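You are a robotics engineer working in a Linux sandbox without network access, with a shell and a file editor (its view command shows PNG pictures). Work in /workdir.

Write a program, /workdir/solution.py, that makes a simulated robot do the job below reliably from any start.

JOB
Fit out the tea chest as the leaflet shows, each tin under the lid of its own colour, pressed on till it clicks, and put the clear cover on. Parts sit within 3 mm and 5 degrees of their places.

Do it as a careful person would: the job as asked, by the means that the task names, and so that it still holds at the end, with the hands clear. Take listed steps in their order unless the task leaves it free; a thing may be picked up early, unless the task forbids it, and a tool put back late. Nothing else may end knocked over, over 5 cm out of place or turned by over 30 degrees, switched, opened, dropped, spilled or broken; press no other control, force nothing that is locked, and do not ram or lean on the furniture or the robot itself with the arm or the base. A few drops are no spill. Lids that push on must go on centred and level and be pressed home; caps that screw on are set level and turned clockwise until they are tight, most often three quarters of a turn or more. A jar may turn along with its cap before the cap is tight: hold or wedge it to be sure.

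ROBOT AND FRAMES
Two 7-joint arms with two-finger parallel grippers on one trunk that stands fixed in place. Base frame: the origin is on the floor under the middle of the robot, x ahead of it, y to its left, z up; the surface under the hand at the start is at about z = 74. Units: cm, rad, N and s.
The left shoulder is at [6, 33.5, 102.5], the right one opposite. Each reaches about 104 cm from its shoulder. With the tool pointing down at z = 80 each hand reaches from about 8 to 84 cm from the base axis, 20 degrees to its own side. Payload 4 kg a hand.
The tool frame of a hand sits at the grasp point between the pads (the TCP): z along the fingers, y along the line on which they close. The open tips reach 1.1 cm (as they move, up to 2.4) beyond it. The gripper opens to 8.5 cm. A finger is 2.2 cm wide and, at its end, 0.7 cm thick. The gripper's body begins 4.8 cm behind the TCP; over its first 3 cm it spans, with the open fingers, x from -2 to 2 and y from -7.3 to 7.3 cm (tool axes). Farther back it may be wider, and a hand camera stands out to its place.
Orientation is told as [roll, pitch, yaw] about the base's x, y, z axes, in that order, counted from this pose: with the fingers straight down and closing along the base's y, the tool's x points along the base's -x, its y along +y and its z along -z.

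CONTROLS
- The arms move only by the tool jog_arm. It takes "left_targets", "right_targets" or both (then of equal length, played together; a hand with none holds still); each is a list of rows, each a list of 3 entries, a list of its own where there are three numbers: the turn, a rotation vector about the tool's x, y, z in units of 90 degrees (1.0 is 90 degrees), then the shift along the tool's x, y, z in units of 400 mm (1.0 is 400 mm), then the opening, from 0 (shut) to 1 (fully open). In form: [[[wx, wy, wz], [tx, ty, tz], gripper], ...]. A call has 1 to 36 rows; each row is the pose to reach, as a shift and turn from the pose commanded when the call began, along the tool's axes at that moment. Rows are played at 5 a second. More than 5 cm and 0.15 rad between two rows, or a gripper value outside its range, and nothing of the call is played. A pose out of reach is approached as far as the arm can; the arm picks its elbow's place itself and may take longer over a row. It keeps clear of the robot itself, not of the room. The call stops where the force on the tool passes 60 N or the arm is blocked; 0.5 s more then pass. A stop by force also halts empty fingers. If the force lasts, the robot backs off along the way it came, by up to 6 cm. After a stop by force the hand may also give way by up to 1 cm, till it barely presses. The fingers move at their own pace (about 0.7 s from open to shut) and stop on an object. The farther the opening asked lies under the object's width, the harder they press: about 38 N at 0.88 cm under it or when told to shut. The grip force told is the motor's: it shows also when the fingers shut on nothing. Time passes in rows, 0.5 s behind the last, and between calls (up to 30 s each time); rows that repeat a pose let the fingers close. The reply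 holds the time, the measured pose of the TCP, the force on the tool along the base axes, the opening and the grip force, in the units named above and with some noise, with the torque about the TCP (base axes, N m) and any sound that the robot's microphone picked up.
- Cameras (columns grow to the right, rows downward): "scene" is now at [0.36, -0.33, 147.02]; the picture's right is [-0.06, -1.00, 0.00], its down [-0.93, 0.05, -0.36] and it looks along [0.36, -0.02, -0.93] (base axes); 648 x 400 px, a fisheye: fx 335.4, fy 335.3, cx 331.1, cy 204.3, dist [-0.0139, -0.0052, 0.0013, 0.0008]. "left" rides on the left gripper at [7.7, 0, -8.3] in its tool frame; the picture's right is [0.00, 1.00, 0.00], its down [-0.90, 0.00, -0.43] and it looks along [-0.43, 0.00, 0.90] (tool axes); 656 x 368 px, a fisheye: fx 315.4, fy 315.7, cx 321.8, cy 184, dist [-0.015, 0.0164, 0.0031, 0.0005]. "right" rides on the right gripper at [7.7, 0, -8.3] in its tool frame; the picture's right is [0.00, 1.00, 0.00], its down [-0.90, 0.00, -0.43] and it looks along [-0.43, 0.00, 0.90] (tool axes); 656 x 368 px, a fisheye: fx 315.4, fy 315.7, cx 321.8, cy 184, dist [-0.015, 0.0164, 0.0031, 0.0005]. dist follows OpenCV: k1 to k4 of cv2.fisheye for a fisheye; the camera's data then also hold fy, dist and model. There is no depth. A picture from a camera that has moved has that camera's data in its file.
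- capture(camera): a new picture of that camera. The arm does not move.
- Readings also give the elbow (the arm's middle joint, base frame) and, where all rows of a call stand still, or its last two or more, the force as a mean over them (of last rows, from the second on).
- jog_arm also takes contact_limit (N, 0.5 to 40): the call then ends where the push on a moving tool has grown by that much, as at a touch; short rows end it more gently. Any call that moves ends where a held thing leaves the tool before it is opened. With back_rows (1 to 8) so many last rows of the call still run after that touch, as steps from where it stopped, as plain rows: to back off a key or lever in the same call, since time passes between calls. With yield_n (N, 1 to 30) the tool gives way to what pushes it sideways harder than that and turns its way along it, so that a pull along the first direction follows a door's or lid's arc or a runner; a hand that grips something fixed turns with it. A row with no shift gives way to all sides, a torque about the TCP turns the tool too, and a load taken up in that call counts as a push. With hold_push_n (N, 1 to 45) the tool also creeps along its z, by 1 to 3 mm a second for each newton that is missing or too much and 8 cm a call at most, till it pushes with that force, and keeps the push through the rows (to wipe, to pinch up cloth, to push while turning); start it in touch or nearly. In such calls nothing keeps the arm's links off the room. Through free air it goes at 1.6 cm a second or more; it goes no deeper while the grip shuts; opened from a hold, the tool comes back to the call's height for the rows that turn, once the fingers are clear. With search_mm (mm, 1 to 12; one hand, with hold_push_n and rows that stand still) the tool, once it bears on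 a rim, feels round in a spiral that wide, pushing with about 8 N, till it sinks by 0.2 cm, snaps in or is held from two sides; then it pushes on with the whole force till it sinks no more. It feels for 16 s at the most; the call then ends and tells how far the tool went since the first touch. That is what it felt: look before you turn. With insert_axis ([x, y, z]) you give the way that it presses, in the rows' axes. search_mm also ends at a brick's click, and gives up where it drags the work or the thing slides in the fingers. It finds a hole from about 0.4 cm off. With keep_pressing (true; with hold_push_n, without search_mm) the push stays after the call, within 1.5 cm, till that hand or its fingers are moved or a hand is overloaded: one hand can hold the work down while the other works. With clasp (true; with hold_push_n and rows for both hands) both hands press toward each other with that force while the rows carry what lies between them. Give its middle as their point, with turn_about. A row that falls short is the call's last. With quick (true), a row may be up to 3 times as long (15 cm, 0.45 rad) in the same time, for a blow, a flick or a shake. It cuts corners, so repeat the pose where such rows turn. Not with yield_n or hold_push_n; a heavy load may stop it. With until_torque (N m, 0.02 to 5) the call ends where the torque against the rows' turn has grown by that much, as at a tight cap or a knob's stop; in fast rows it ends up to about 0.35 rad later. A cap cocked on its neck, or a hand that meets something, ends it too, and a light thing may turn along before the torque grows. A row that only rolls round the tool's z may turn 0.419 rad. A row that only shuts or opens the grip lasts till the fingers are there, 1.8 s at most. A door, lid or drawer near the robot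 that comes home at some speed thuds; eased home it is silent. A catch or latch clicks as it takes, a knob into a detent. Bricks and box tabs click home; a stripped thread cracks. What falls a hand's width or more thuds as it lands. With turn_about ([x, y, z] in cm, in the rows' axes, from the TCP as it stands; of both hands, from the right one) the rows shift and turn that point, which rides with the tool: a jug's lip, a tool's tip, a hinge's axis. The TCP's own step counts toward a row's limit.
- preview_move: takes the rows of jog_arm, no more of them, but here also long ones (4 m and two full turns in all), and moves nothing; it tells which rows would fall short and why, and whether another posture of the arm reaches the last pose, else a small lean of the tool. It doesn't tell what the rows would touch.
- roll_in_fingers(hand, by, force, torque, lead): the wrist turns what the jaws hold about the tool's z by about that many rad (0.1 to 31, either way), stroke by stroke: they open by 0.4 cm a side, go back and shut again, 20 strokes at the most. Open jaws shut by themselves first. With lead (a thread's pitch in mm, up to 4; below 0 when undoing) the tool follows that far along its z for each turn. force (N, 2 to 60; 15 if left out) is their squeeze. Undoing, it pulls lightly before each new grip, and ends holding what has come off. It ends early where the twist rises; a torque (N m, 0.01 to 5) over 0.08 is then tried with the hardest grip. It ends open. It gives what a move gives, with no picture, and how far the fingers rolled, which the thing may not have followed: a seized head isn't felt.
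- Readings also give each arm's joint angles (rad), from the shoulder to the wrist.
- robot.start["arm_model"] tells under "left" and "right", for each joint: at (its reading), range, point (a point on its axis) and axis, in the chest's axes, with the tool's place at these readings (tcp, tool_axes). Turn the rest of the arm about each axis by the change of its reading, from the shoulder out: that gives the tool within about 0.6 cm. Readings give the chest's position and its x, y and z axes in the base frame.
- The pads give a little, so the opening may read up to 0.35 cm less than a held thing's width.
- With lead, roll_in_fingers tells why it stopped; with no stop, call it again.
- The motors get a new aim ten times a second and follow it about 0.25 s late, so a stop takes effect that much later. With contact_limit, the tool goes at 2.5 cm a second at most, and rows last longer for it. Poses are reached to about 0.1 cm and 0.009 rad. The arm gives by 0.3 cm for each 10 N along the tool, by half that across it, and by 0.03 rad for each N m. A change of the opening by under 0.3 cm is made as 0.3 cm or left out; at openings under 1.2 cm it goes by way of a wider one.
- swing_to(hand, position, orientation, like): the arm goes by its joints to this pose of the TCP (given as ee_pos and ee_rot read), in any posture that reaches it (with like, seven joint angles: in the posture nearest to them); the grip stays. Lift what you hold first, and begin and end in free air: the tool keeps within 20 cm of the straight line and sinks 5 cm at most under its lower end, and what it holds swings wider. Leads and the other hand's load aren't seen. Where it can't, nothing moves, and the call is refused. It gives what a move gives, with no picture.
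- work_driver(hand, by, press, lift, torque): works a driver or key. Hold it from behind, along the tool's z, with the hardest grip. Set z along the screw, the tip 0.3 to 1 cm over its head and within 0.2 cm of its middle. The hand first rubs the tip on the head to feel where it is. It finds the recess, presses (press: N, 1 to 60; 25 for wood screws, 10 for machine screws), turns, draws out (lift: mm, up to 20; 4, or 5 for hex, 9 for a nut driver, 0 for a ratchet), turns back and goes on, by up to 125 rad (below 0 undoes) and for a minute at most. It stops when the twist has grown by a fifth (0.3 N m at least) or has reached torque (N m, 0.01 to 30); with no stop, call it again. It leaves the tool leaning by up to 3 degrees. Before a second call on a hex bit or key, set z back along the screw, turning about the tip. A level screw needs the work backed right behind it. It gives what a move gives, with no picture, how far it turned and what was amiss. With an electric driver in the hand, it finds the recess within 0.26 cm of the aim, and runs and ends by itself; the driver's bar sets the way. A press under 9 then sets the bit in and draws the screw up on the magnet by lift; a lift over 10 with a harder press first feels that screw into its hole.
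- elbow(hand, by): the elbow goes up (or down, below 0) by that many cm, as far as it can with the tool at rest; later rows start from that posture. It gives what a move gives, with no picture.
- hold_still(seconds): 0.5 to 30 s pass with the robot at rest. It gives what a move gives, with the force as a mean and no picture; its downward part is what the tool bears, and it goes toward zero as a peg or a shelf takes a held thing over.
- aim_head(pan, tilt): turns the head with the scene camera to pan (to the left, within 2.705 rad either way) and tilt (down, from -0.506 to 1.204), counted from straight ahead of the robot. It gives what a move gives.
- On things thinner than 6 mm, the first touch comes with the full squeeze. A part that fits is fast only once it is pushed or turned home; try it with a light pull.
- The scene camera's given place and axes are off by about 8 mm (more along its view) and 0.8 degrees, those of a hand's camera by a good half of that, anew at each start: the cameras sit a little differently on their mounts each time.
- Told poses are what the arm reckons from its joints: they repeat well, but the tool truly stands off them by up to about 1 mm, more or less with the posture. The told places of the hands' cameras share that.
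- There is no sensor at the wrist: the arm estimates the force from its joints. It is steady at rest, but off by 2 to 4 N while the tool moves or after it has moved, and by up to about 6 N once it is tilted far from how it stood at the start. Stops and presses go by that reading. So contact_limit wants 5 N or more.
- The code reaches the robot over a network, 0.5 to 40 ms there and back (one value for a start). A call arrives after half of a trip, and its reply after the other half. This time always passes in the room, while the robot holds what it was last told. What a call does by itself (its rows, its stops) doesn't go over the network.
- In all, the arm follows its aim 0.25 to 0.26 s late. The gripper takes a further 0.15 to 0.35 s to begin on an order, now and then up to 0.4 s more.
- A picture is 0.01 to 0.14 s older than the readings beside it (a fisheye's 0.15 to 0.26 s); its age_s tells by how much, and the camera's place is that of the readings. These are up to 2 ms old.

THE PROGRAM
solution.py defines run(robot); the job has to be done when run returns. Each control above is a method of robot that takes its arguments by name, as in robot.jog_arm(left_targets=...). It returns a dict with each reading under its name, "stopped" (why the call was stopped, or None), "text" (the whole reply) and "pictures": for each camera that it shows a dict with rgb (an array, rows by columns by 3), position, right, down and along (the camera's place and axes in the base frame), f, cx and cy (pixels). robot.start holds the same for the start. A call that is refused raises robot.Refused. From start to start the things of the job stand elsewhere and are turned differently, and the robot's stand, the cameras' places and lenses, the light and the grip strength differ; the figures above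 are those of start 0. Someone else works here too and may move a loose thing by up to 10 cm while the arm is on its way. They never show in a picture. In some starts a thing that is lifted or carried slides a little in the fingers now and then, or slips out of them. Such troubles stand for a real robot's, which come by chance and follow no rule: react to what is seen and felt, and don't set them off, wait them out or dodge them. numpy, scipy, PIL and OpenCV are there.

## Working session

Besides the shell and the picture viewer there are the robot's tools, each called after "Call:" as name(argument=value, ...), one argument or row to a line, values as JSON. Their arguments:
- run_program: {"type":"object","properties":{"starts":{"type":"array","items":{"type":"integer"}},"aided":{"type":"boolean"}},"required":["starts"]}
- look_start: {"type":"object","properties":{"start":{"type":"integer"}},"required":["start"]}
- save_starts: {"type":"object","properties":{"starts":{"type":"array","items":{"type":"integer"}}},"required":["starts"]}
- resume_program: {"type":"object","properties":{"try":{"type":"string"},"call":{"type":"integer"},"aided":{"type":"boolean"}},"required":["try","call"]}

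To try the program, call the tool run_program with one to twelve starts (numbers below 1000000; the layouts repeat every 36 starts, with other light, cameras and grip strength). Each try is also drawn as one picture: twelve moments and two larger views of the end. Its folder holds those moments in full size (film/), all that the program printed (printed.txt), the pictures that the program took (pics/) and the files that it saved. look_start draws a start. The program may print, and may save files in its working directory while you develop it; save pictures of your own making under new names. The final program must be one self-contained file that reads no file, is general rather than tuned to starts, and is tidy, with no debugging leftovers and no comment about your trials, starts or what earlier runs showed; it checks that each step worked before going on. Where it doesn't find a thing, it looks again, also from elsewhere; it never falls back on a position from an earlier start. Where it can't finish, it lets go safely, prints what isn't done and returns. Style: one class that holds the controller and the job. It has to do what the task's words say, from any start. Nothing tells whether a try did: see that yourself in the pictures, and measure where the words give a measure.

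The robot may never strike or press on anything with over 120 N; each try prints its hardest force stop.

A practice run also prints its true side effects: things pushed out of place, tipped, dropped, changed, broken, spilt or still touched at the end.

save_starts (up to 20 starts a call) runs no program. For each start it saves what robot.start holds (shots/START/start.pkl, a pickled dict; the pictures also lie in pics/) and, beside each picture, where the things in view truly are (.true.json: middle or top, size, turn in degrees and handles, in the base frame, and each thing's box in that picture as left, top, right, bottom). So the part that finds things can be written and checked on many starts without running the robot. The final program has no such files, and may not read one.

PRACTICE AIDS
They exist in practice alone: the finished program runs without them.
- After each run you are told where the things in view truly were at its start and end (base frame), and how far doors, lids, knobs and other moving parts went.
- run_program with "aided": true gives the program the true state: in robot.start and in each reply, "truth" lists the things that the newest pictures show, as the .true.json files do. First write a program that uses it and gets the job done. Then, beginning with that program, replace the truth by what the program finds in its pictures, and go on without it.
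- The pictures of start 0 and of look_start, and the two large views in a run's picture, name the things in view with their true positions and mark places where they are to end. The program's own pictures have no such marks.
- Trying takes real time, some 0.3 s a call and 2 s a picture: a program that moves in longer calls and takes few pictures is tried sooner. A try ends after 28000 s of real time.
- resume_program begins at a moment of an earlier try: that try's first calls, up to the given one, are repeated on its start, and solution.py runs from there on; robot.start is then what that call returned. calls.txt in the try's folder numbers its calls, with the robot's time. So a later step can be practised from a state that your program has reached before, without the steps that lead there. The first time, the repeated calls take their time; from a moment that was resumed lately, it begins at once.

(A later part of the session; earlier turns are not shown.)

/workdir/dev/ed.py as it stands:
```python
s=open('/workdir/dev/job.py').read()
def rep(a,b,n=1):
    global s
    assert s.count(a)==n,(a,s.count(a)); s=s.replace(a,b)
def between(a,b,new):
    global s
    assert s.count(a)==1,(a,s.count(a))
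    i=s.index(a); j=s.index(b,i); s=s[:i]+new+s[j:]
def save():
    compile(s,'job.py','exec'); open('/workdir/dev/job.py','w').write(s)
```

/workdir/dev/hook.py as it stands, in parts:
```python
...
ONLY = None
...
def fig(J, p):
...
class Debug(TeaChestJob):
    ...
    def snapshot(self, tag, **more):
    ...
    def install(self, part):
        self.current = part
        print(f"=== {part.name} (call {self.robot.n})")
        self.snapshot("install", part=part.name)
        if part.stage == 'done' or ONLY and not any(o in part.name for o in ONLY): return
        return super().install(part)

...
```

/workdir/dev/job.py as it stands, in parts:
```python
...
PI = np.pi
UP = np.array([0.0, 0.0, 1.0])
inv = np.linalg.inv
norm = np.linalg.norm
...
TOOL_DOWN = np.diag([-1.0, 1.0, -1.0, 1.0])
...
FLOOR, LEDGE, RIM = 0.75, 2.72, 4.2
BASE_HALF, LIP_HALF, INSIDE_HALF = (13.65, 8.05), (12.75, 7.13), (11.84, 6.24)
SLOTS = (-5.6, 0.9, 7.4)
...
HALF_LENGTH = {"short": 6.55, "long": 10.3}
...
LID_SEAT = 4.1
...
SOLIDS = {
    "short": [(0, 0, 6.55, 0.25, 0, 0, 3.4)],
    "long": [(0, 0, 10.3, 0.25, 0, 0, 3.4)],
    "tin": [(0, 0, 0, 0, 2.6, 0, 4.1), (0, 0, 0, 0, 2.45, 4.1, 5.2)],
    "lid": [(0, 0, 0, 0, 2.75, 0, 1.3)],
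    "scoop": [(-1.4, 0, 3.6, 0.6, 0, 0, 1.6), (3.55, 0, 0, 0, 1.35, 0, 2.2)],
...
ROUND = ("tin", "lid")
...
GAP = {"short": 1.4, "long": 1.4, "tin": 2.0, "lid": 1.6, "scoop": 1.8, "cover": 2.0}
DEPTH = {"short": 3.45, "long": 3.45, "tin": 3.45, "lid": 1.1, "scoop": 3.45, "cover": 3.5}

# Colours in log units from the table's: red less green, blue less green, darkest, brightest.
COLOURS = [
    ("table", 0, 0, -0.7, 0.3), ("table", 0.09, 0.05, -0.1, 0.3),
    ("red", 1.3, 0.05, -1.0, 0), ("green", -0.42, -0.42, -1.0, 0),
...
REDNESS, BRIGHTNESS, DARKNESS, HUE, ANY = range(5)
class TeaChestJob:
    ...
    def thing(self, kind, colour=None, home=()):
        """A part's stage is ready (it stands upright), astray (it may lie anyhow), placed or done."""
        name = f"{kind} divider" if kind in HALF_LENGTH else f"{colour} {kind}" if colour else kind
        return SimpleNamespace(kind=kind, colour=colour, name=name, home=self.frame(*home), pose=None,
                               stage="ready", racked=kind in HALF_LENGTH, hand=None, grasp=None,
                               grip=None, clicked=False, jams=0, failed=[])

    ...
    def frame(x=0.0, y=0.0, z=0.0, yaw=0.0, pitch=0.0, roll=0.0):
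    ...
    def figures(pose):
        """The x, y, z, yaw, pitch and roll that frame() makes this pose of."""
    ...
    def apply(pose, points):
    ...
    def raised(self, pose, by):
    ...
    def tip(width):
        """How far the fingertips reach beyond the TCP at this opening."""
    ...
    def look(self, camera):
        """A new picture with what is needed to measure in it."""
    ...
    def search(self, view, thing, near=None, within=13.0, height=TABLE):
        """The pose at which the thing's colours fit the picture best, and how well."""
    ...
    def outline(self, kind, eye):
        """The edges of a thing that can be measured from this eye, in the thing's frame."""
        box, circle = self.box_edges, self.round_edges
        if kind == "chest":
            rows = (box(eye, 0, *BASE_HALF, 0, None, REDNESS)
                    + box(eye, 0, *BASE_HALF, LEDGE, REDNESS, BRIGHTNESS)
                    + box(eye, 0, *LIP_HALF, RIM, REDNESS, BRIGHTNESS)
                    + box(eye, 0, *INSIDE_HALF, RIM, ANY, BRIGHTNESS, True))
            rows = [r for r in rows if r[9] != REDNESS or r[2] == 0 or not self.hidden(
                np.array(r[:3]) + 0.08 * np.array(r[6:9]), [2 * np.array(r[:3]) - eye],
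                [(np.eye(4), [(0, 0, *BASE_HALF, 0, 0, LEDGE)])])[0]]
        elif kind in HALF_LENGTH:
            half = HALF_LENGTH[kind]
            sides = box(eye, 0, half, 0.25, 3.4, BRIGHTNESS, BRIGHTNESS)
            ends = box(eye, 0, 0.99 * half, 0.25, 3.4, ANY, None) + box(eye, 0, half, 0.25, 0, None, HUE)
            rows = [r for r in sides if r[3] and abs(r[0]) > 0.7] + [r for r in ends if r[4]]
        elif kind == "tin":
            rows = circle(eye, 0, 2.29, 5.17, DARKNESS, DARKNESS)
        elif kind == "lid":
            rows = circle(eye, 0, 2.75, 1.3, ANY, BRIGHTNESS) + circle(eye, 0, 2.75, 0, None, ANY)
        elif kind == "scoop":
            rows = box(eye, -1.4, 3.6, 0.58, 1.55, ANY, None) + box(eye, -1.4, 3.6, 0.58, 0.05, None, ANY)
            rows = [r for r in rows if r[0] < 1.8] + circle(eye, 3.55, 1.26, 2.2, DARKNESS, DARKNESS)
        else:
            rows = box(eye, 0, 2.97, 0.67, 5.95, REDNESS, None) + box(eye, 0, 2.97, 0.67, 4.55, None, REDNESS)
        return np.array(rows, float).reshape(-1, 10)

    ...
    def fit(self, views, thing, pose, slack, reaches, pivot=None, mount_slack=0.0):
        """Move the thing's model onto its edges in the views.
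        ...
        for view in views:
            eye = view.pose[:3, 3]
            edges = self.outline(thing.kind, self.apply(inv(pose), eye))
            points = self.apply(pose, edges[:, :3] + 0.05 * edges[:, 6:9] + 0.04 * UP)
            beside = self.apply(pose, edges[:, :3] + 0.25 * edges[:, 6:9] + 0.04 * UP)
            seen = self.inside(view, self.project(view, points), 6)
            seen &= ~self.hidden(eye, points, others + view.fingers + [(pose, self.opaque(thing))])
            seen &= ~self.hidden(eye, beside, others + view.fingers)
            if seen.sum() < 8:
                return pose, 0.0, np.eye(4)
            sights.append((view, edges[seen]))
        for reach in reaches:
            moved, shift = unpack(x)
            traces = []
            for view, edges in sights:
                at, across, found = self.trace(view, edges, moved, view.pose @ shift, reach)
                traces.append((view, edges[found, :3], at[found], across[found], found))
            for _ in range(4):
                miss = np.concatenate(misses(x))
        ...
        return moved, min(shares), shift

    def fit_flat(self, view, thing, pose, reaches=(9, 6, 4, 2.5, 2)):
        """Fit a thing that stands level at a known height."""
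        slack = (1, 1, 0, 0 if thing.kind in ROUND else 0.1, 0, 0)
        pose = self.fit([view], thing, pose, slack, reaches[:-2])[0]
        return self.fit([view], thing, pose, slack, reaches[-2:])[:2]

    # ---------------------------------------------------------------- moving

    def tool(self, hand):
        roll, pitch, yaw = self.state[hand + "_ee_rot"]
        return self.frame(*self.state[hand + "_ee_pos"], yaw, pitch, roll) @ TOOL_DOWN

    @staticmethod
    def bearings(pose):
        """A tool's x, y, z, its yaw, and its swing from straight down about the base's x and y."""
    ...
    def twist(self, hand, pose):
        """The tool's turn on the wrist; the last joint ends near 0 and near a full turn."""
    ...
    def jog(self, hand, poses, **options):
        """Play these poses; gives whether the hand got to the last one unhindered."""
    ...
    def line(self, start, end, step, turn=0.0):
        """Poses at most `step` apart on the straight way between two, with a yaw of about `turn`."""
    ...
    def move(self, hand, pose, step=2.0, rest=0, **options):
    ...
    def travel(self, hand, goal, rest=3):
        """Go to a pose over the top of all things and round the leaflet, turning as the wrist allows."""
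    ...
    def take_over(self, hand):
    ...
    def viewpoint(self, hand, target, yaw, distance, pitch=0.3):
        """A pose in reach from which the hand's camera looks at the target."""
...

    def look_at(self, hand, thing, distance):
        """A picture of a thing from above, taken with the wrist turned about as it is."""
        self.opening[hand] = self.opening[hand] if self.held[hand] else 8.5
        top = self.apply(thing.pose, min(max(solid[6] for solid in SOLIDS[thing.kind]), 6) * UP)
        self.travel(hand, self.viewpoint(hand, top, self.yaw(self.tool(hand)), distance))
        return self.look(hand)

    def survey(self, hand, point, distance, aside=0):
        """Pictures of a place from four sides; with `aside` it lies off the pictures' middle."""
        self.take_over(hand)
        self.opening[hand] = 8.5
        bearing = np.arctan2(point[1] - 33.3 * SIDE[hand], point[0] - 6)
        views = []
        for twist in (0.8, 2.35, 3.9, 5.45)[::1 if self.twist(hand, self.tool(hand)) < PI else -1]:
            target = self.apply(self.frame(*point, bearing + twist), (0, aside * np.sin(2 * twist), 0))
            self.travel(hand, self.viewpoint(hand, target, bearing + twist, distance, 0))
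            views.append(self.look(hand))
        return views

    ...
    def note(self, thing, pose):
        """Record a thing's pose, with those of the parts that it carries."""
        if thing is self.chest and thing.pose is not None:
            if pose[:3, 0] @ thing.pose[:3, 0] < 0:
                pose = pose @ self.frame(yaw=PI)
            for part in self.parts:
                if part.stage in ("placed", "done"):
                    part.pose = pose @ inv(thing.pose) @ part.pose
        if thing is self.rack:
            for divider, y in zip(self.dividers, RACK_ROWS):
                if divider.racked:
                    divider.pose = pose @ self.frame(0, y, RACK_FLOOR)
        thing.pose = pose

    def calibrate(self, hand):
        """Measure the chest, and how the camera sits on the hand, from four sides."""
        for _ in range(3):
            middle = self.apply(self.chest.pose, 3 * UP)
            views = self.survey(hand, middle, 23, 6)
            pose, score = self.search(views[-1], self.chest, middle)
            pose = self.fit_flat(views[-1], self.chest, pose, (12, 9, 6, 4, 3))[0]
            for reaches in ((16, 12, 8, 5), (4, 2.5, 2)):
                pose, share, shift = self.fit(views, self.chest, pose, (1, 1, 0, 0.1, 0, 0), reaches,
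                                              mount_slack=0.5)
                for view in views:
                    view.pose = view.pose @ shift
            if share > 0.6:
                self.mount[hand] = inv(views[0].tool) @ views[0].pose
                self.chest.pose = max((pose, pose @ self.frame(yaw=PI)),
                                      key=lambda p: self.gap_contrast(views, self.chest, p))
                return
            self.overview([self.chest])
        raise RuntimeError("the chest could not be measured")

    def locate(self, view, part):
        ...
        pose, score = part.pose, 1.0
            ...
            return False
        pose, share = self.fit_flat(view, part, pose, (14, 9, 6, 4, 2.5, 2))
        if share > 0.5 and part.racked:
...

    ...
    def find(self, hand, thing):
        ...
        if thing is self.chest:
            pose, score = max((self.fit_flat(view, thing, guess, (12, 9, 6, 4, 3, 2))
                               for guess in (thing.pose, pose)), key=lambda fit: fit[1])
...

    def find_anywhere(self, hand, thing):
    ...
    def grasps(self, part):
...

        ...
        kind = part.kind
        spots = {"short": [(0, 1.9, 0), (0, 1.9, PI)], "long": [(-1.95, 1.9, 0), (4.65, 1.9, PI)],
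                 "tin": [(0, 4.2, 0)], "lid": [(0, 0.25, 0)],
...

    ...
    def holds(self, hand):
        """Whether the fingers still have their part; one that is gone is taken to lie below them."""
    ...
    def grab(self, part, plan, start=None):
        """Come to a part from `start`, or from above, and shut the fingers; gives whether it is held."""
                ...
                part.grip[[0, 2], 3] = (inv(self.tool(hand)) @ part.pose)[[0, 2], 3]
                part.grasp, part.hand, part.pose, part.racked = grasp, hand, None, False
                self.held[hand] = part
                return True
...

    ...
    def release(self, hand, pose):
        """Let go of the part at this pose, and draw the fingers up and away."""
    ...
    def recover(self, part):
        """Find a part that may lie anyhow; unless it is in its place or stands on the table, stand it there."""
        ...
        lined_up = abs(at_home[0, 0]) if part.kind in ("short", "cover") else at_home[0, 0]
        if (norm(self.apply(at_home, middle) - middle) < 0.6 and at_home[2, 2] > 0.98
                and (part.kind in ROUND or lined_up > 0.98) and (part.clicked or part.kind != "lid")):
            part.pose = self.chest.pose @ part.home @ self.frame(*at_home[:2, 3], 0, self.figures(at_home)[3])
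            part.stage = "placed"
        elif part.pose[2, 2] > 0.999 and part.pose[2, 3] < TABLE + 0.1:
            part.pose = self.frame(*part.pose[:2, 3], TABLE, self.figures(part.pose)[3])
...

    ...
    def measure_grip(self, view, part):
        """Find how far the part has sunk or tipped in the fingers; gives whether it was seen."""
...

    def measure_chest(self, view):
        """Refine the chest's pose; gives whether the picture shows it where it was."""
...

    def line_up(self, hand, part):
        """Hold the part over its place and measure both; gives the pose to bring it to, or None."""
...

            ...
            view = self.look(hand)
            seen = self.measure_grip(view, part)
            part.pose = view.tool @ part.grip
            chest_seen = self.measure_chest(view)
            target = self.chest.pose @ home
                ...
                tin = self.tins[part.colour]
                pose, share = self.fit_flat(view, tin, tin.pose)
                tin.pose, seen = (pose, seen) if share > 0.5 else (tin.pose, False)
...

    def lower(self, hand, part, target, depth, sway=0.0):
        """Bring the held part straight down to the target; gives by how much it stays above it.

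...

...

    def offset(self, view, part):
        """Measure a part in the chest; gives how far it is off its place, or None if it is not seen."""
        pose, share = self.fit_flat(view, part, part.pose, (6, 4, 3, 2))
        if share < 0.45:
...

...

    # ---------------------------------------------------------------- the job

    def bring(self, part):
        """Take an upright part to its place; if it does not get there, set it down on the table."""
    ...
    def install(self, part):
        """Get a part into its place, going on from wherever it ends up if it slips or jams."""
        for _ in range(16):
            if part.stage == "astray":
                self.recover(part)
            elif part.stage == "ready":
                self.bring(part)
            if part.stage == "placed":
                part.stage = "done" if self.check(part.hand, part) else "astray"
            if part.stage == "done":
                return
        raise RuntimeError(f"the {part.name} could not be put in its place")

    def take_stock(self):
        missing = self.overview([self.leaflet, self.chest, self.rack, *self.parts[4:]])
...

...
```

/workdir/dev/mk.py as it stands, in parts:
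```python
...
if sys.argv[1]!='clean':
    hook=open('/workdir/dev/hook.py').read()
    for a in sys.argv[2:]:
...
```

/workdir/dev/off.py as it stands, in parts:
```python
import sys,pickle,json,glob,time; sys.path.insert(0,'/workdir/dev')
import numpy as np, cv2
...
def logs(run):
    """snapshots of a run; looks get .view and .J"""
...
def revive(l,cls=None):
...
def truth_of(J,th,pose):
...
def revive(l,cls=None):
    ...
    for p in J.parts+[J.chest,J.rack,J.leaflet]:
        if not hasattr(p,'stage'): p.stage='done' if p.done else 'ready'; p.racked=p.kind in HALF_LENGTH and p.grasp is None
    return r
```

```bash
cd /workdir/dev && cp job.py job_v4.py && cat > /tmp/e1.py <<'E'
import sys; sys.path.insert(0,'/workdir/dev')
import ed; from ed import *
# chest outline takes the fitted short dividers in
rep('''                [(np.eye(4), [(0, 0, *BASE_HALF, 0, 0, LEDGE)])])[0]]
        elif kind in HALF_LENGTH:''','''                [(np.eye(4), [(0, 0, *BASE_HALF, 0, 0, LEDGE)])])[0]]
            for x, divider in zip(SLOTS, self.dividers):
                if divider.stage == "done" and self.dividers[-1].stage != "done":
                    rows += [r for r in box(eye, x, 0.25, 5.8, FLOOR + 3.4, BRIGHTNESS, BRIGHTNESS)
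                             if r[4] and abs(r[1]) > 0.7]
        elif kind in HALF_LENGTH:''')
rep('''            if seen.sum() < 8:
                return pose, 0.0, np.eye(4)
''','''            crosswise = np.abs(edges[:, 3]) < 0.7
            if thing is self.chest and (seen & crosswise).sum() < 10:
                seen &= ~crosswise
            if seen.sum() < 8:
                return pose, 0.0, np.eye(4)
''')
save()
E
python3 /tmp/e1.py && cat > t24.py <<'E'
from off import *
import importlib.util
sp=importlib.util.spec_from_file_location('old','/workdir/dev/job_v4.py'); old=importlib.util.module_from_spec(sp); sp.loader.exec_module(old)
for run in sys.argv[1:]:
    for l in logs(run):
        if l['tag']!='look' or l['who'] not in('line_up',): continue
        J,v=revive(l); part=J.held[v.camera]
        if part.kind not in ('short','long'): continue
        part.pose=v.tool@part.grip
        out=[]
        for cls in (old.TeaChestJob,TeaChestJob):
            J.__class__=cls
            p,s=J.fit_flat(v,J.chest,J.chest.pose,(4,3,2.5,2)); r=truth_of(J,J.chest,p)
            out.append(f"{s:.2f} d{(inv(J.chest.pose)@p)[:2,3]} e{r[0][:2] if r else None}")
        print(run,l['n'],part.kind,*out,sep='  ')
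E
python3 t24.py 017_start{0,3,6,7,8,10,11} 018_start1 018_start3
```

```text
017_start0  36  short  0.96 d[ 0.02 -0.06] e[ 0.05 -0.05]  0.96 d[ 0.02 -0.06] e[ 0.05 -0.05]
017_start0  38  short  0.97 d[-0. -0.] e[ 0.05 -0.05]  0.97 d[-0. -0.] e[ 0.05 -0.05]
017_start0  40  short  0.97 d[ 0.04 -0.01] e[ 0.09 -0.06]  0.97 d[ 0.04 -0.01] e[ 0.09 -0.06]
017_start0  54  short  0.93 d[-0.    0.04] e[0.03 0.  ]  0.84 d[0.01 0.04] e[0.04 0.  ]
017_start0  56  short  0.94 d[ 0.04 -0.04] e[ 0.07 -0.04]  0.91 d[ 0.06 -0.04] e[ 0.09 -0.04]
017_start0  58  short  0.93 d[-0.    0.01] e[ 0.07 -0.03]  0.95 d[0.01 0.01] e[ 0.08 -0.03]
017_start0  72  short  0.95 d[0.02 0.02] e[ 0.08 -0.01]  0.96 d[0.03 0.02] e[ 0.09 -0.01]
017_start0  74  short  0.95 d[-0.02 -0.02] e[ 0.06 -0.03]  0.97 d[-0.   -0.02] e[ 0.07 -0.03]
017_start0  76  short  0.96 d[-0. -0.] e[ 0.06 -0.03]  0.96 d[ 0.01 -0.  ] e[ 0.07 -0.03]
017_start0  90  long  0.97 d[0.06 0.04] e[0.11 0.03]  0.98 d[-0.    0.04] e[0.05 0.04]
017_start0  92  long  0.98 d[-0.08 -0.03] e[0.02 0.  ]  0.97 d[-0.07 -0.03] e[0.04 0.  ]
017_start0  94  long  0.97 d[-0.02  0.  ] e[0.   0.01]  0.92 d[-0.01  0.01] e[0.01 0.01]
017_start3  35  short  0.97 d[0.05 0.02] e[ 0.06 -0.03]  0.97 d[0.05 0.02] e[ 0.06 -0.03]
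017_start3  49  short  0.95 d[0.02 0.05] e[0.04 0.  ]  0.96 d[0.03 0.05] e[0.05 0.  ]
017_start3  51  short  0.93 d[ 0.01 -0.02] e[ 0.05 -0.02]  0.95 d[ 0.02 -0.02] e[ 0.06 -0.02]
017_start3  65  short  0.97 d[-0.02 -0.03] e[ 0.02 -0.04]  0.98 d[-0.01 -0.03] e[ 0.04 -0.04]
017_start3  79  long  0.98 d[-0.02 -0.02] e[ 0.01 -0.06]  0.98 d[-0.02 -0.01] e[ 0.01 -0.05]
017_start6  34  short  0.97 d[-0.02  0.  ] e[-0.05 -0.06]  0.97 d[-0.02  0.  ] e[-0.05 -0.06]
017_start6  48  short  0.94 d[0.08 0.05] e[-0.02 -0.05]  0.95 d[0.07 0.05] e[-0.04 -0.05]
017_start6  62  short  0.97 d[0.03 0.02] e[-0.02 -0.06]  0.98 d[0.03 0.02] e[-0.02 -0.06]
017_start6  64  short  0.97 d[ 0. -0.] e[-0.01 -0.06]  0.98 d[ 0. -0.] e[-0.01 -0.06]
017_start6  78  long  0.98 d[0.   0.05] e[-0.04 -0.03]  0.91 d[-0.07  0.06] e[-0.11 -0.03]
017_start6  80  long  0.98 d[ 0.   -0.02] e[-0.04 -0.05]  0.98 d[-0.06 -0.01] e[-0.1  -0.04]
017_start6  82  long  0.97 d[-0.02 -0.04] e[-0.05 -0.09]  0.97 d[-0.04 -0.04] e[-0.07 -0.09]
017_start7  36  short  0.97 d[-0.03  0.07] e[0.04 0.05]  0.97 d[-0.03  0.07] e[0.04 0.05]
017_start7  38  short  0.97 d[ 0.04 -0.02] e[0.08 0.03]  0.97 d[ 0.04 -0.02] e[0.08 0.03]
017_start7  40  short  0.96 d[-0.02 -0.03] e[ 0.07 -0.  ]  0.96 d[-0.02 -0.03] e[ 0.07 -0.  ]
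017_start7  54  short  0.95 d[-0.01  0.  ] e[0.05 0.  ]  0.96 d[-0.01  0.  ] e[0.04 0.  ]
017_start7  56  short  0.94 d[ 0.02 -0.02] e[ 0.07 -0.02]  0.96 d[ 0.03 -0.02] e[ 0.07 -0.02]
017_start7  58  short  0.96 d[0.03 0.01] e[ 0.09 -0.01]  0.96 d[0.02 0.01] e[ 0.09 -0.01]
017_start7  72  short  0.96 d[-0.05 -0.01] e[ 0.06 -0.03]  0.98 d[-0.05 -0.01] e[ 0.06 -0.03]
017_start7  86  long  0.98 d[-0.01  0.08] e[0.06 0.01]  0.98 d[-0.02  0.08] e[0.05 0.01]
017_start8  34  short  0.96 d[-0.02  0.02] e[-0.06  0.04]  0.96 d[-0.02  0.02] e[-0.06  0.04]
017_start8  48  short  0.94 d[-0.05  0.02] e[-0.07  0.04]  0.96 d[-0.04  0.02] e[-0.07  0.04]
017_start8  62  short  0.97 d[0.02 0.06] e[-0.03  0.08]  0.97 d[0.01 0.06] e[-0.04  0.08]
017_start8  76  long  0.98 d[-0.04 -0.02] e[-0.08  0.02]  0.95 d[-0.06 -0.02] e[-0.1   0.02]
017_start8  78  long  0.98 d[0.01 0.01] e[-0.07  0.03]  0.98 d[0.   0.01] e[-0.08  0.03]
017_start8  80  long  0.97 d[0.02 0.  ] e[-0.04  0.03]  0.97 d[-0.    0.01] e[-0.07  0.03]
017_start11  35  short  0.97 d[ 0. -0.] e[-0.01 -0.05]  0.97 d[ 0. -0.] e[-0.01 -0.05]
017_start11  49  short  0.95 d[0.05 0.01] e[ 0.02 -0.03]  0.96 d[0.06 0.01] e[ 0.02 -0.03]
017_start11  63  short  0.96 d[-0.02 -0.02] e[ 0.02 -0.07]  0.98 d[-0.02 -0.02] e[ 0.02 -0.07]
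017_start11  77  long  0.97 d[-0.03  0.01] e[-0.04 -0.04]  0.98 d[-0.05  0.01] e[-0.06 -0.04]
018_start1  77  short  0.97 d[-0.04  0.01] e[-0.07 -0.04]  0.97 d[-0.04  0.01] e[-0.07 -0.04]
018_start1  124  short  0.94 d[ 0.03 -0.01] e[-0.02 -0.03]  0.96 d[ 0.04 -0.01] e[-0.01 -0.03]
018_start1  138  short  0.97 d[ 0.01 -0.05] e[-0.02 -0.08]  0.98 d[ 0.04 -0.05] e[ 0.   -0.08]
018_start1  169  long  0.00 d[0.53 0.02] e[ 0.49 -0.01]  0.93 d[0.09 0.02] e[ 0.05 -0.01]
018_start1  173  long  0.97 d[ 0.74 -0.03] e[ 0.76 -0.01]  0.93 d[ 0.05 -0.03] e[ 0.08 -0.01]
018_start3  35  short  0.96 d[ 0.05 -0.03] e[ 0.07 -0.08]  0.96 d[ 0.05 -0.03] e[ 0.07 -0.08]
018_start3  90  short  0.92 d[-0.07 -0.03] e[-0.02 -0.06]  0.91 d[-0.05 -0.03] e[-0.01 -0.06]
018_start3  147  short  0.98 d[-0.05  0.02] e[-0.05 -0.05]  0.73 d[0.02 0.02] e[ 0.02 -0.05]
018_start3  203  long  0.98 d[0.02 0.  ] e[-0.03 -0.04]  0.98 d[ 0.04 -0.  ] e[-0.01 -0.05]
```

```bash
cd /workdir/dev && cat > /tmp/e2.py <<'E'
import sys; sys.path.insert(0,'/workdir/dev')
import ed; from ed import *
rep('''DEPTH = {"short": 3.45, "long": 3.45, "tin": 3.45, "lid": 1.1, "scoop": 3.45, "cover": 3.5}
''','''DEPTH = {"short": 3.45, "long": 3.45, "tin": 3.45, "lid": 1.1, "scoop": 3.45, "cover": 3.5}
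# The heights above its place at which a divider enters slots, and above which a part counts as jammed.
ENTRIES = {"short": (3.45,), "long": (3.45, 1.7)}
JAMMED = {"short": 1.1, "long": 1.1, "tin": 0.7, "lid": 0.7, "scoop": 0.3, "cover": 0.3}
''')
rep('''grip=None, clicked=False, jams=0, failed=[])''','''grip=None, clicked=False, doubt=None, jams=0, failed=[])''')
rep('''            if seen.sum() < 8:
                return pose, 0.0, np.eye(4)
            sights.append((view, edges[seen]))
''','''            if seen.sum() >= 8:
                sights.append((view, edges[seen]))
        if len(sights) <= len(views) / 2:
            return pose, 0.0, np.eye(4)
''')
between('''    def fit_flat(self''','''    # ---------------------------------------------------------------- moving''','''    def fit_level(self, views, thing, pose, reaches=(9, 6, 4, 2.5, 2), rise=0.0):
        """Fit a thing that stands level, at a height that is known within `rise`."""
        slack = (1, 1, rise, 0 if thing.kind in ROUND else 0.1, 0, 0)
        pose = self.fit(views, thing, pose, slack, reaches[:-2])[0]
        return self.fit(views, thing, pose, slack, reaches[-2:])[:2]

''')
rep('self.fit_flat(views[-1], self.chest','self.fit_level(views[-1:], self.chest')
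rep('self.fit_flat(view, part, pose, (14','self.fit_level([view], part, pose, (14')
rep('self.fit_flat(view, thing, guess','self.fit_level([view], thing, guess')
rep('self.fit_flat(view, tin, tin.pose)','self.fit_level([view], tin, tin.pose)')
between('''    def look_at(self''','''    def survey(self''','''    def look_at(self, hand, thing, distance, aside=0.0):
        """A picture of a thing from above, taken with the wrist turned about as it is."""
        self.opening[hand] = self.opening[hand] if self.held[hand] else 8.5
        yaw = self.yaw(self.tool(hand))
        top = self.apply(thing.pose, min(max(solid[6] for solid in SOLIDS[thing.kind]), 6) * UP)
        target = self.apply(self.frame(*top, yaw), (0, aside, 0))
        self.travel(hand, self.viewpoint(hand, target, yaw, distance))
        return self.look(hand)

''')
rep('''"long": [(-1.95, 1.9, 0), (4.65, 1.9, PI)],''','''"long": [(0, 1.9, 0), (0, 1.9, PI)],''')
rep('''                part.grasp, part.hand, part.pose, part.racked = grasp, hand, None, False
''','''                part.grasp, part.hand, part.pose = grasp, hand, None
                part.racked, part.doubt = False, None
''')
between('''        if (norm(self.apply(at_home, middle) - middle) < 0.6''','''        elif part.pose[2, 2] > 0.999''','''        if (norm(self.apply(at_home, middle) - middle) < 0.6 and at_home[2, 2] > 0.98
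                and (part.kind in ROUND or lined_up > 0.98) and part.kind != "lid" and part.doubt != "wrong"):
            part.pose = self.chest.pose @ part.home @ self.frame(*at_home[:2, 3], 0, self.figures(at_home)[3])
            part.stage = "done" if part.doubt == "unseen" else "placed"
''')
between('''    def measure_chest(self''','''    def line_up(self''','''    def measure_chest(self, views):
        """Refine the chest's pose; gives whether the pictures show it where it was."""
        pose, share = self.fit_level(views, self.chest, self.chest.pose, (4, 3, 2.5, 2))
        if share > 0.5:
            self.note(self.chest, pose)
        return share > 0.5

''')
rep('''            seen = self.measure_grip(view, part)
            part.pose = view.tool @ part.grip
            chest_seen = self.measure_chest(view)''','''            seen = part.kind in HALF_LENGTH or self.measure_grip(view, part)
            part.pose = view.tool @ part.grip
            chest_seen = self.measure_chest([view])''')
between('''    def lower(self''','''    # ---------------------------------------------------------------- the job''','''    def lower(self, hand, part, target, depth):
        """Bring the held part straight down to the target; gives by how much it stays above it.

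        A divider goes to and fro along its length wherever it has slots to enter.
        """
        def tool(height, shift=0.0):
            return self.raised(target @ self.frame(shift), height) @ inv(part.grip)

        sway = min(0.1 + 0.05 * part.jams, 0.2)
        poses = [tool(depth + (1.6 if part.kind in HALF_LENGTH else 0.6))]
        self.move(hand, poses[0], step=1.2, rest=1)
        for entry in ENTRIES.get(part.kind, ()):
            poses += self.line(poses[-1], tool(entry + 0.1), 0.4)
            poses += [tool(entry + 0.1 - 0.06 * k, sway * np.sin(k * PI / 4)) for k in range(1, 13)]
        poses += self.line(poses[-1], tool(-0.03 if part is self.scoop else -0.3), 0.4)
        self.jog(hand, poses[1:], contact_limit=8)
        return self.tool(hand)[2, 3] - tool(0)[2, 3]

    def press(self, hand, lid, target):
        """Press the held lid on till it clicks; gives whether it did."""
        for force in (20, 30, 42):
            if not lid.clicked:
                self.jog(hand, [self.tool(hand)] * 8, hold_push_n=force)
        lid.clicked |= (self.tool(hand) @ lid.grip)[2, 3] - target[2, 3] < 0.15
        return lid.clicked

    def set_right(self, hand, part, pose):
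        """Lift the held tin, or the held lid with its tin, off the floor and set it in the middle of its cell."""
        target = pose.copy()
        target[:3, 3] = (self.chest.pose @ part.home)[:3, 3]
        self.move(hand, self.raised(self.tool(hand), 0.6 + self.state[hand + "_wrist_force"][2] / 12), step=0.8, rest=1)
        self.lower(hand, part, target, 0)
        self.release(hand, target)
        if part.kind == "lid":
            self.tins[part.colour].pose = self.raised(target, -LID_SEAT)

    def place(self, hand, part):
        """Carry the part to the chest and put it in; if it jams, take it out again."""
        target = self.line_up(hand, part)
        if target is None:
            return
        part.clicked = False
        short = self.lower(hand, part, target, DEPTH[part.kind])
        if not self.holds(hand):
            return
        if short > JAMMED[part.kind] or part.kind == "lid" and not self.press(hand, part, target):
            self.move(hand, self.raised(target @ inv(part.grip), DEPTH[part.kind] + 6), step=1.0)
            part.jams += 1
            if part.jams % 2 == 0:
                part.stage = "astray"
            return
        if part.kind == "lid":
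            self.set_right(hand, part, target)
        else:
            self.release(hand, self.chest.pose @ part.home if part is self.scoop else target)
        part.stage = "placed"

    # ---------------------------------------------------------------- checking

    def offset(self, views, part):
        """Measure a part in the chest: how far it is off its place, level and upward; None if it is not seen."""
        pose, share = self.fit_level(views, part, part.pose, (6, 4, 3, 2), rise=0.3)
        if share < 0.45:
            return None
        x, y, z, yaw, _, _ = self.figures(inv(self.chest.pose @ part.home) @ pose)
        part.pose = self.raised(pose, -z)
        return max(np.hypot(x, y), 0 if part.kind in ROUND else 3.4 * abs(np.sin(yaw))), z

    def adjust(self, hand, part):
        """Set a tin, a lid with its tin or the scoop right where it stands in the chest."""
        if part is self.scoop:
            self.slide(hand, part, self.chest.pose @ part.home)
            return
        pose = part.pose
        plan = SimpleNamespace(hand=hand, pick=pose @ part.grasp.pose, grasp=part.grasp,
                               opening=part.grasp.width + 1.0)
        if self.grab(part, plan):
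            self.set_right(hand, part, pose)

    def slide(self, hand, scoop, target):
        """Draw the scoop along its narrow bay with the shut fingertips pressed on its handle."""
        touch = min((self.frame(-0.3, 0, 1.6 + self.tip(0), s * PI / 2) @ TOOL_DOWN for s in (-1, 1)),
                    key=lambda t: abs(self.twist(hand, scoop.pose @ t) - PI))
        self.opening[hand] = 0
        self.travel(hand, self.raised(scoop.pose @ touch, 3))
        self.move(hand, self.raised(scoop.pose @ touch, -0.4), step=0.4, contact_limit=5)
        start = self.tool(hand)
        end = target @ inv(scoop.pose) @ start
        self.jog(hand, [start] * 3 + self.line(start, end, 0.1) + [end] * 2, hold_push_n=6)
        self.move(hand, self.raised(self.tool(hand), 4), step=1.0)
        scoop.pose = target

    def check(self, hand, part):
        """See from two sides that a part sits in its place, and set it right if it is only shifted."""
        self.take_over(hand)
        movable = part.kind in ROUND or part is self.scoop
        doubt = "unseen"
        for attempt in range(5):
            views = [self.look_at(hand, part, 19 + attempt, aside) for aside in (-5, 5)]
            if not self.measure_chest(views):
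                self.find_anywhere(hand, self.chest)
                continue
            offset = self.offset(views, part)
            if offset is None:
                continue
            shift, rise = offset
            seated = rise < 0.4 or part.clicked
            if seated and shift < (0.17 if movable and attempt < 3 else 0.3):
                part.stage = "done"
                return
            doubt = "wrong"
            if seated and movable and attempt < 4:
                self.adjust(hand, part)
        if not part.clicked:
            part.stage, part.doubt = "astray", doubt

    def inspect(self):
        """See that nothing in the chest was pushed off its place by what came after it."""
        views = self.survey(self.scoop.hand, self.apply(self.chest.pose, 4 * UP), 23, 6)
        chest_seen = self.measure_chest(views)
        for part in (*self.lids.values(), self.scoop):
            offset = self.offset(views, part) if chest_seen else None
            part.stage = "done" if offset and offset[0] < 0.22 and offset[1] < 0.4 else "placed"
        for part in (*self.lids.values(), self.scoop):
            self.install(part)

''')
between('''        for _ in range(16):
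            if part.stage == "astray":''','''    def take_stock(self''','''        for _ in range(16):
            if part.stage == "astray":
                self.recover(part)
            elif part.stage == "ready":
                self.bring(part)
            if part.stage == "placed":
                self.check(part.hand, part)
            if part.stage in ("placed", "done"):
                return
        raise RuntimeError(f"the {part.name} could not be put in its place")

''')
rep('''            for part in self.parts:
                self.install(part)
        except''','''            for part in self.parts[:-1]:
                self.install(part)
            self.inspect()
            self.install(self.cover)
        except''')
save()
E
python3 /tmp/e2.py && python3 - <<'E'
s=open('/workdir/dev/hook.py').read()
s=s.replace('''    def offset(self, view, part):
        r = super().offset(view, part)
        print(f"    offset {part.name} {r} {fig(self, inv(self.chest.pose) @ part.pose)}")''','''    def offset(self, views, part):
        r = super().offset(views, part)
        print(f"    offset {part.name} {'%.2f,%+.2f' % r if r else None} {fig(self, inv(self.chest.pose) @ part.pose)}")''')
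s=s.replace('''        print(f"=== {part.name} (call {self.robot.n})")
''','''        if part.stage == 'done': return
        print(f"=== {part.name} (call {self.robot.n})")
''')
s=s.replace('''    def take_stock(self):''','''    def inspect(self):
        print(f"=== inspect (call {self.robot.n})")
        self.snapshot("install", part="inspect")
        if not ONLY or "inspect" in ONLY: super().inspect()

    def take_stock(self):''')
open('/workdir/dev/hook.py','w').write(s)
s=open('/workdir/dev/sum.sh').read()
s=s.replace("m=re.search(r' (None|[\\d.e-]+) \\(',l); offs[cur].append(m.group(1)[:4])","m=re.search(r' (None|[\\d.,+e-]+) \\(',l); offs[cur].append(m.group(1).replace('0.','.'))")
open('/workdir/dev/sum.sh','w').write(s)
s=open('/workdir/dev/off.py').read()
s+="\n"
s=s.replace("        if not hasattr(p,'stage')","        p.__dict__.setdefault('doubt',None)\n        if not hasattr(p,'stage')")
open('/workdir/dev/off.py','w').write(s)
E
grep -n "fit_flat" job.py hook.py; python3 mk.py dbg
```

```text
ok 1735
```

Call:
run_program(
  starts=[1,2,4,5],
  aided=true,
)

```text
start 1: the program ran to its end; ended at 868 s after 457 calls; force stops 0; side effects: none; picture: runs/019_start1/film.png
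truly, at the start (base frame, cm): tea chest middle [45.4, -6.9, 76.1], turned 16.0 degrees; short divider middle [71.4, 27.2, 77.5], turned -91.0 degrees; short divider middle [74.4, 27.1, 77.5], turned -91.0 degrees; short divider middle [77.4, 27.1, 77.5], turned -91.0 degrees; long divider middle [80.4, 27.1, 77.5], turned -91.0 degrees; red tea tin middle [62.9, 19.9, 76.6], turned 146.0 degrees; green tea tin middle [36.4, 13.2, 76.6], turned -74.0 degrees; yellow tea tin middle [47.6, 21.4, 76.6], turned 11.0 degrees; blue tea tin middle [46.3, 37.4, 76.6], turned -65.0 degrees; white tea tin middle [60.8, 37.8, 76.6], turned 45.0 degrees; purple tea tin middle [77.3, 5.8, 76.6], turned -143.0 degrees; tea scoop middle [71.7, -5.6, 75.1], turned 114.0 degrees; clear chest cover middle [83.3, -39.6, 77.0], turned -110.0 degrees; red tin lid middle [60.7, -46.4, 74.6], turned 47.0 degrees; green tin lid middle [62.5, -35.9, 74.6], turned -64.0 degrees; yellow tin lid middle [54.8, -26.4, 74.6], turned -87.0 degrees
truly, at the end (base frame, cm): tea chest middle [45.4, -6.9, 76.1], turned 16.0 degrees; short divider middle [40.1, -8.5, 76.4], turned 106.0 degrees; short divider middle [46.3, -6.7, 76.4], turned -74.0 degrees; short divider middle [52.6, -4.9, 76.4], turned -74.0 degrees; long divider middle [43.7, -7.5, 76.4], turned 16.0 degrees; red tea tin middle [36.0, -6.5, 77.3], turned 106.0 degrees; green tea tin middle [42.2, -4.5, 77.3], turned -96.0 degrees; yellow tea tin middle [48.5, -2.7, 77.3], turned -18.0 degrees; blue tea tin middle [37.9, -12.6, 77.3], turned -133.0 degrees; white tea tin middle [44.2, -10.8, 77.3], turned -11.0 degrees; purple tea tin middle [50.3, -8.9, 77.3], turned -163.0 degrees; tea scoop middle [55.1, -4.2, 75.8],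 turned 17.0 degrees; clear chest cover middle [45.5, -7.0, 79.8], turned 16.0 degrees; red tin lid middle [36.0, -6.5, 79.6], turned 108.0 degrees; green tin lid middle [42.2, -4.5, 79.6], turned -40.0 degrees; yellow tin lid middle [48.5, -2.7, 79.6], turned -64.0 degrees
The tea chest is fitted out.
calls 457 cpu 121 robot time 867.7

start 2: the program ran to its end; ended at 746 s after 448 calls; force stops 0; side effects: none; picture: runs/019_start2/film.png
truly, at the start (base frame, cm): tea chest middle [56.7, 1.7, 76.1], turned -91.0 degrees; short divider middle [59.9, 35.3, 77.5], turned -90.0 degrees; short divider middle [62.9, 35.3, 77.5], turned -90.0 degrees; short divider middle [65.9, 35.3, 77.5], turned -90.0 degrees; long divider middle [68.9, 35.3, 77.5], turned -90.0 degrees; red tea tin middle [47.1, 23.7, 76.6], turned 65.0 degrees; green tea tin middle [71.2, 11.4, 76.6], turned 95.0 degrees; yellow tea tin middle [32.3, 32.0, 76.6], turned 28.0 degrees; blue tea tin middle [35.5, 12.5, 76.6], turned -63.0 degrees; white tea tin middle [74.0, 2.0, 76.6], turned 16.0 degrees; purple tea tin middle [41.9, 39.3, 76.6], turned 105.0 degrees; tea scoop middle [61.4, -18.1, 75.1], turned 47.0 degrees; clear chest cover middle [79.6, -40.1, 77.0], turned 153.0 degrees; red tin lid middle [39.7, -33.2, 74.6], turned 17.0 degrees; green tin lid middle [48.5, -41.4, 74.6], turned 162.0 degrees; yellow tin lid middle [49.5, -18.5, 74.6], turned -90.0 degrees
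truly, at the end (base frame, cm): tea chest middle [56.7, 1.7, 76.1], turned -91.0 degrees; short divider middle [56.8, 7.3, 76.4], turned 179.0 degrees; short divider middle [56.7, 0.8, 76.4], turned 179.0 degrees; short divider middle [56.6, -5.7, 76.4], turned 179.0 degrees; long divider middle [56.8, 3.5, 76.4], turned -91.0 degrees; red tea tin middle [60.2, 10.5, 77.3], turned 54.0 degrees; green tea tin middle [60.1, 3.9, 77.3], turned 88.0 degrees; yellow tea tin middle [59.8, -2.5, 77.3], turned -10.0 degrees; blue tea tin middle [53.6, 10.6, 77.3], turned -49.0 degrees; white tea tin middle [53.5, 4.1, 77.3], turned 27.0 degrees; purple tea tin middle [53.3, -2.4, 77.3], turned 57.0 degrees; tea scoop middle [56.3, -8.4, 75.8], turned -91.0 degrees; clear chest cover middle [56.8, 1.7, 79.8], turned 89.0 degrees; red tin lid middle [60.2, 10.5, 79.6], turned 54.0 degrees; green tin lid middle [60.1, 3.9, 79.6], turned -146.0 degrees; yellow tin lid middle [59.8, -2.5, 79.6], turned -95.0 degrees
The tea chest is fitted out.
calls 448 cpu 57 robot time 745.8

start 4: the program ran to its end; ended at 855 s after 222 calls; force stops 0; side effects: none; picture: runs/019_start4/film.png
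truly, at the start (base frame, cm): tea chest middle [62.5, -3.0, 76.1], turned -90.0 degrees; short divider middle [71.1, 22.8, 77.5], turned -90.0 degrees; short divider middle [74.1, 22.8, 77.5], turned -90.0 degrees; short divider middle [77.1, 22.7, 77.5], turned -90.0 degrees; long divider middle [80.1, 22.7, 77.5], turned -90.0 degrees; red tea tin middle [63.9, 36.8, 76.6], turned 146.0 degrees; green tea tin middle [61.0, 26.0, 76.6], turned 156.0 degrees; yellow tea tin middle [44.8, 47.5, 76.6], turned -56.0 degrees; blue tea tin middle [53.6, 38.2, 76.6], turned -126.0 degrees; white tea tin middle [40.3, 23.1, 76.6], turned -76.0 degrees; purple tea tin middle [42.1, 5.1, 76.6], turned -145.0 degrees; tea scoop middle [53.4, -26.6, 75.1], turned -10.0 degrees; clear chest cover middle [84.4, -40.9, 77.0], turned -18.0 degrees; red tin lid middle [47.9, -45.5, 74.6], turned -4.0 degrees; green tin lid middle [59.6, -48.5, 74.6], turned -84.0 degrees; yellow tin lid middle [42.6, -3.8, 74.6], turned -107.0 degrees
truly, at the end (base frame, cm): tea chest middle [62.5, -3.0, 76.1], turned -90.0 degrees; short divider middle [62.5, 2.7, 76.4], turned 180.0 degrees; short divider middle [62.4, -3.9, 76.4], turned 180.0 degrees; short divider middle [62.5, -10.4, 76.4], turned 180.0 degrees; long divider middle [85.2, 22.4, 75.6], turned -96.0 degrees; red tea tin middle [63.9, 36.8, 76.6], turned 146.0 degrees; green tea tin middle [61.0, 26.0, 76.6], turned 156.0 degrees; yellow tea tin middle [44.8, 47.5, 76.6], turned -56.0 degrees; blue tea tin middle [53.6, 38.2, 76.6], turned -126.0 degrees; white tea tin middle [40.3, 23.1, 76.6], turned -76.0 degrees; purple tea tin middle [42.1, 5.1, 76.6], turned -145.0 degrees; tea scoop middle [53.4, -26.6, 75.1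], turned -10.0 degrees; clear chest cover middle [84.4, -40.9, 77.0], turned -18.0 degrees; red tin lid middle [47.9, -45.5, 74.6], turned -4.0 degrees; green tin lid middle [59.6, -48.5, 74.6], turned -84.0 degrees; yellow tin lid middle [42.6, -3.8, 74.6], turned -107.0 degrees
Stopped: the long divider could not be put in its place
Not done: long divider, red tin, green tin, yellow tin, blue tin, white tin, purple tin, red lid, green lid, yellow lid, blue lid, white lid, purple lid, scoop, cover
calls 222 cpu 415 robot time 855.2

start 5: the program ran to its end; ended at 1083 s after 602 calls; force stops 0; side effects: none; picture: runs/019_start5/film.png
truly, at the start (base frame, cm): tea chest middle [57.5, 2.0, 76.1], turned -90.0 degrees; short divider middle [66.0, 32.0, 77.5], turned -90.0 degrees; short divider middle [69.0, 32.0, 77.5], turned -90.0 degrees; short divider middle [72.0, 32.0, 77.5], turned -90.0 degrees; long divider middle [75.0, 32.0, 77.5], turned -90.0 degrees; red tea tin middle [62.7, 51.5, 76.6], turned 27.0 degrees; green tea tin middle [42.2, 14.6, 76.6], turned -139.0 degrees; yellow tea tin middle [40.7, 42.4, 76.6], turned -76.0 degrees; blue tea tin middle [84.8, 38.9, 76.6], turned 132.0 degrees; white tea tin middle [53.2, 31.9, 76.6], turned 19.0 degrees; purple tea tin middle [61.1, 20.3, 76.6], turned -81.0 degrees; tea scoop middle [70.8, 2.3, 75.1], turned -26.0 degrees; clear chest cover middle [80.1, -40.3, 77.0], turned -2.0 degrees; red tin lid middle [45.0, -46.5, 74.6], turned -10.0 degrees; green tin lid middle [58.0, -29.5, 74.6], turned 41.0 degrees; yellow tin lid middle [44.1, 1.9, 74.6], turned -87.0 degrees
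truly, at the end (base frame, cm): tea chest middle [57.5, 2.0, 76.1], turned -90.0 degrees; short divider middle [57.4, 7.6, 76.4], turned -180.0 degrees; short divider middle [57.4, 1.1, 76.4], turned 180.0 degrees; short divider middle [57.4, -5.4, 76.4], turned 0.0 degrees; long divider middle [57.4, 3.9, 76.4], turned -90.0 degrees; red tea tin middle [60.6, 10.9, 77.3], turned 159.0 degrees; green tea tin middle [60.6, 4.4, 77.3], turned -136.0 degrees; yellow tea tin middle [60.2, -2.3, 77.3], turned -130.0 degrees; blue tea tin middle [54.3, 10.9, 77.3], turned 112.0 degrees; white tea tin middle [54.2, 4.5, 77.3], turned -9.0 degrees; purple tea tin middle [54.2, -2.0, 77.3], turned -97.0 degrees; tea scoop middle [58.4, -8.1, 75.8], turned -90.0 degrees; clear chest cover middle [80.1, -40.3, 77.0], turned -2.0 degrees; red tin lid middle [60.6, 10.9, 79.6], turned 40.0 degrees; green tin lid middle [60.6, 4.4, 79.6], turned 77.0 degrees; yellow tin lid middle [60.2, -2.3, 79.6], turned -114.0 degrees
solution.py:1691: UserWarning: Gimbal lock detected. Setting third angle to zero since it is not possible to uniquely determine all angles.
  print(f"   FOUND {part.name} call {self.robot.n} tilt {np.degrees(np.arccos(np.clip(part.pose[2, 2], -1, 1))):.0f} {fig(self, part.pose)}{self.versus(part, part.pose)}")
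Stopped: the scoop is not to be found
Not done: scoop, cover
calls 602 cpu 169 robot time 1083.4
```

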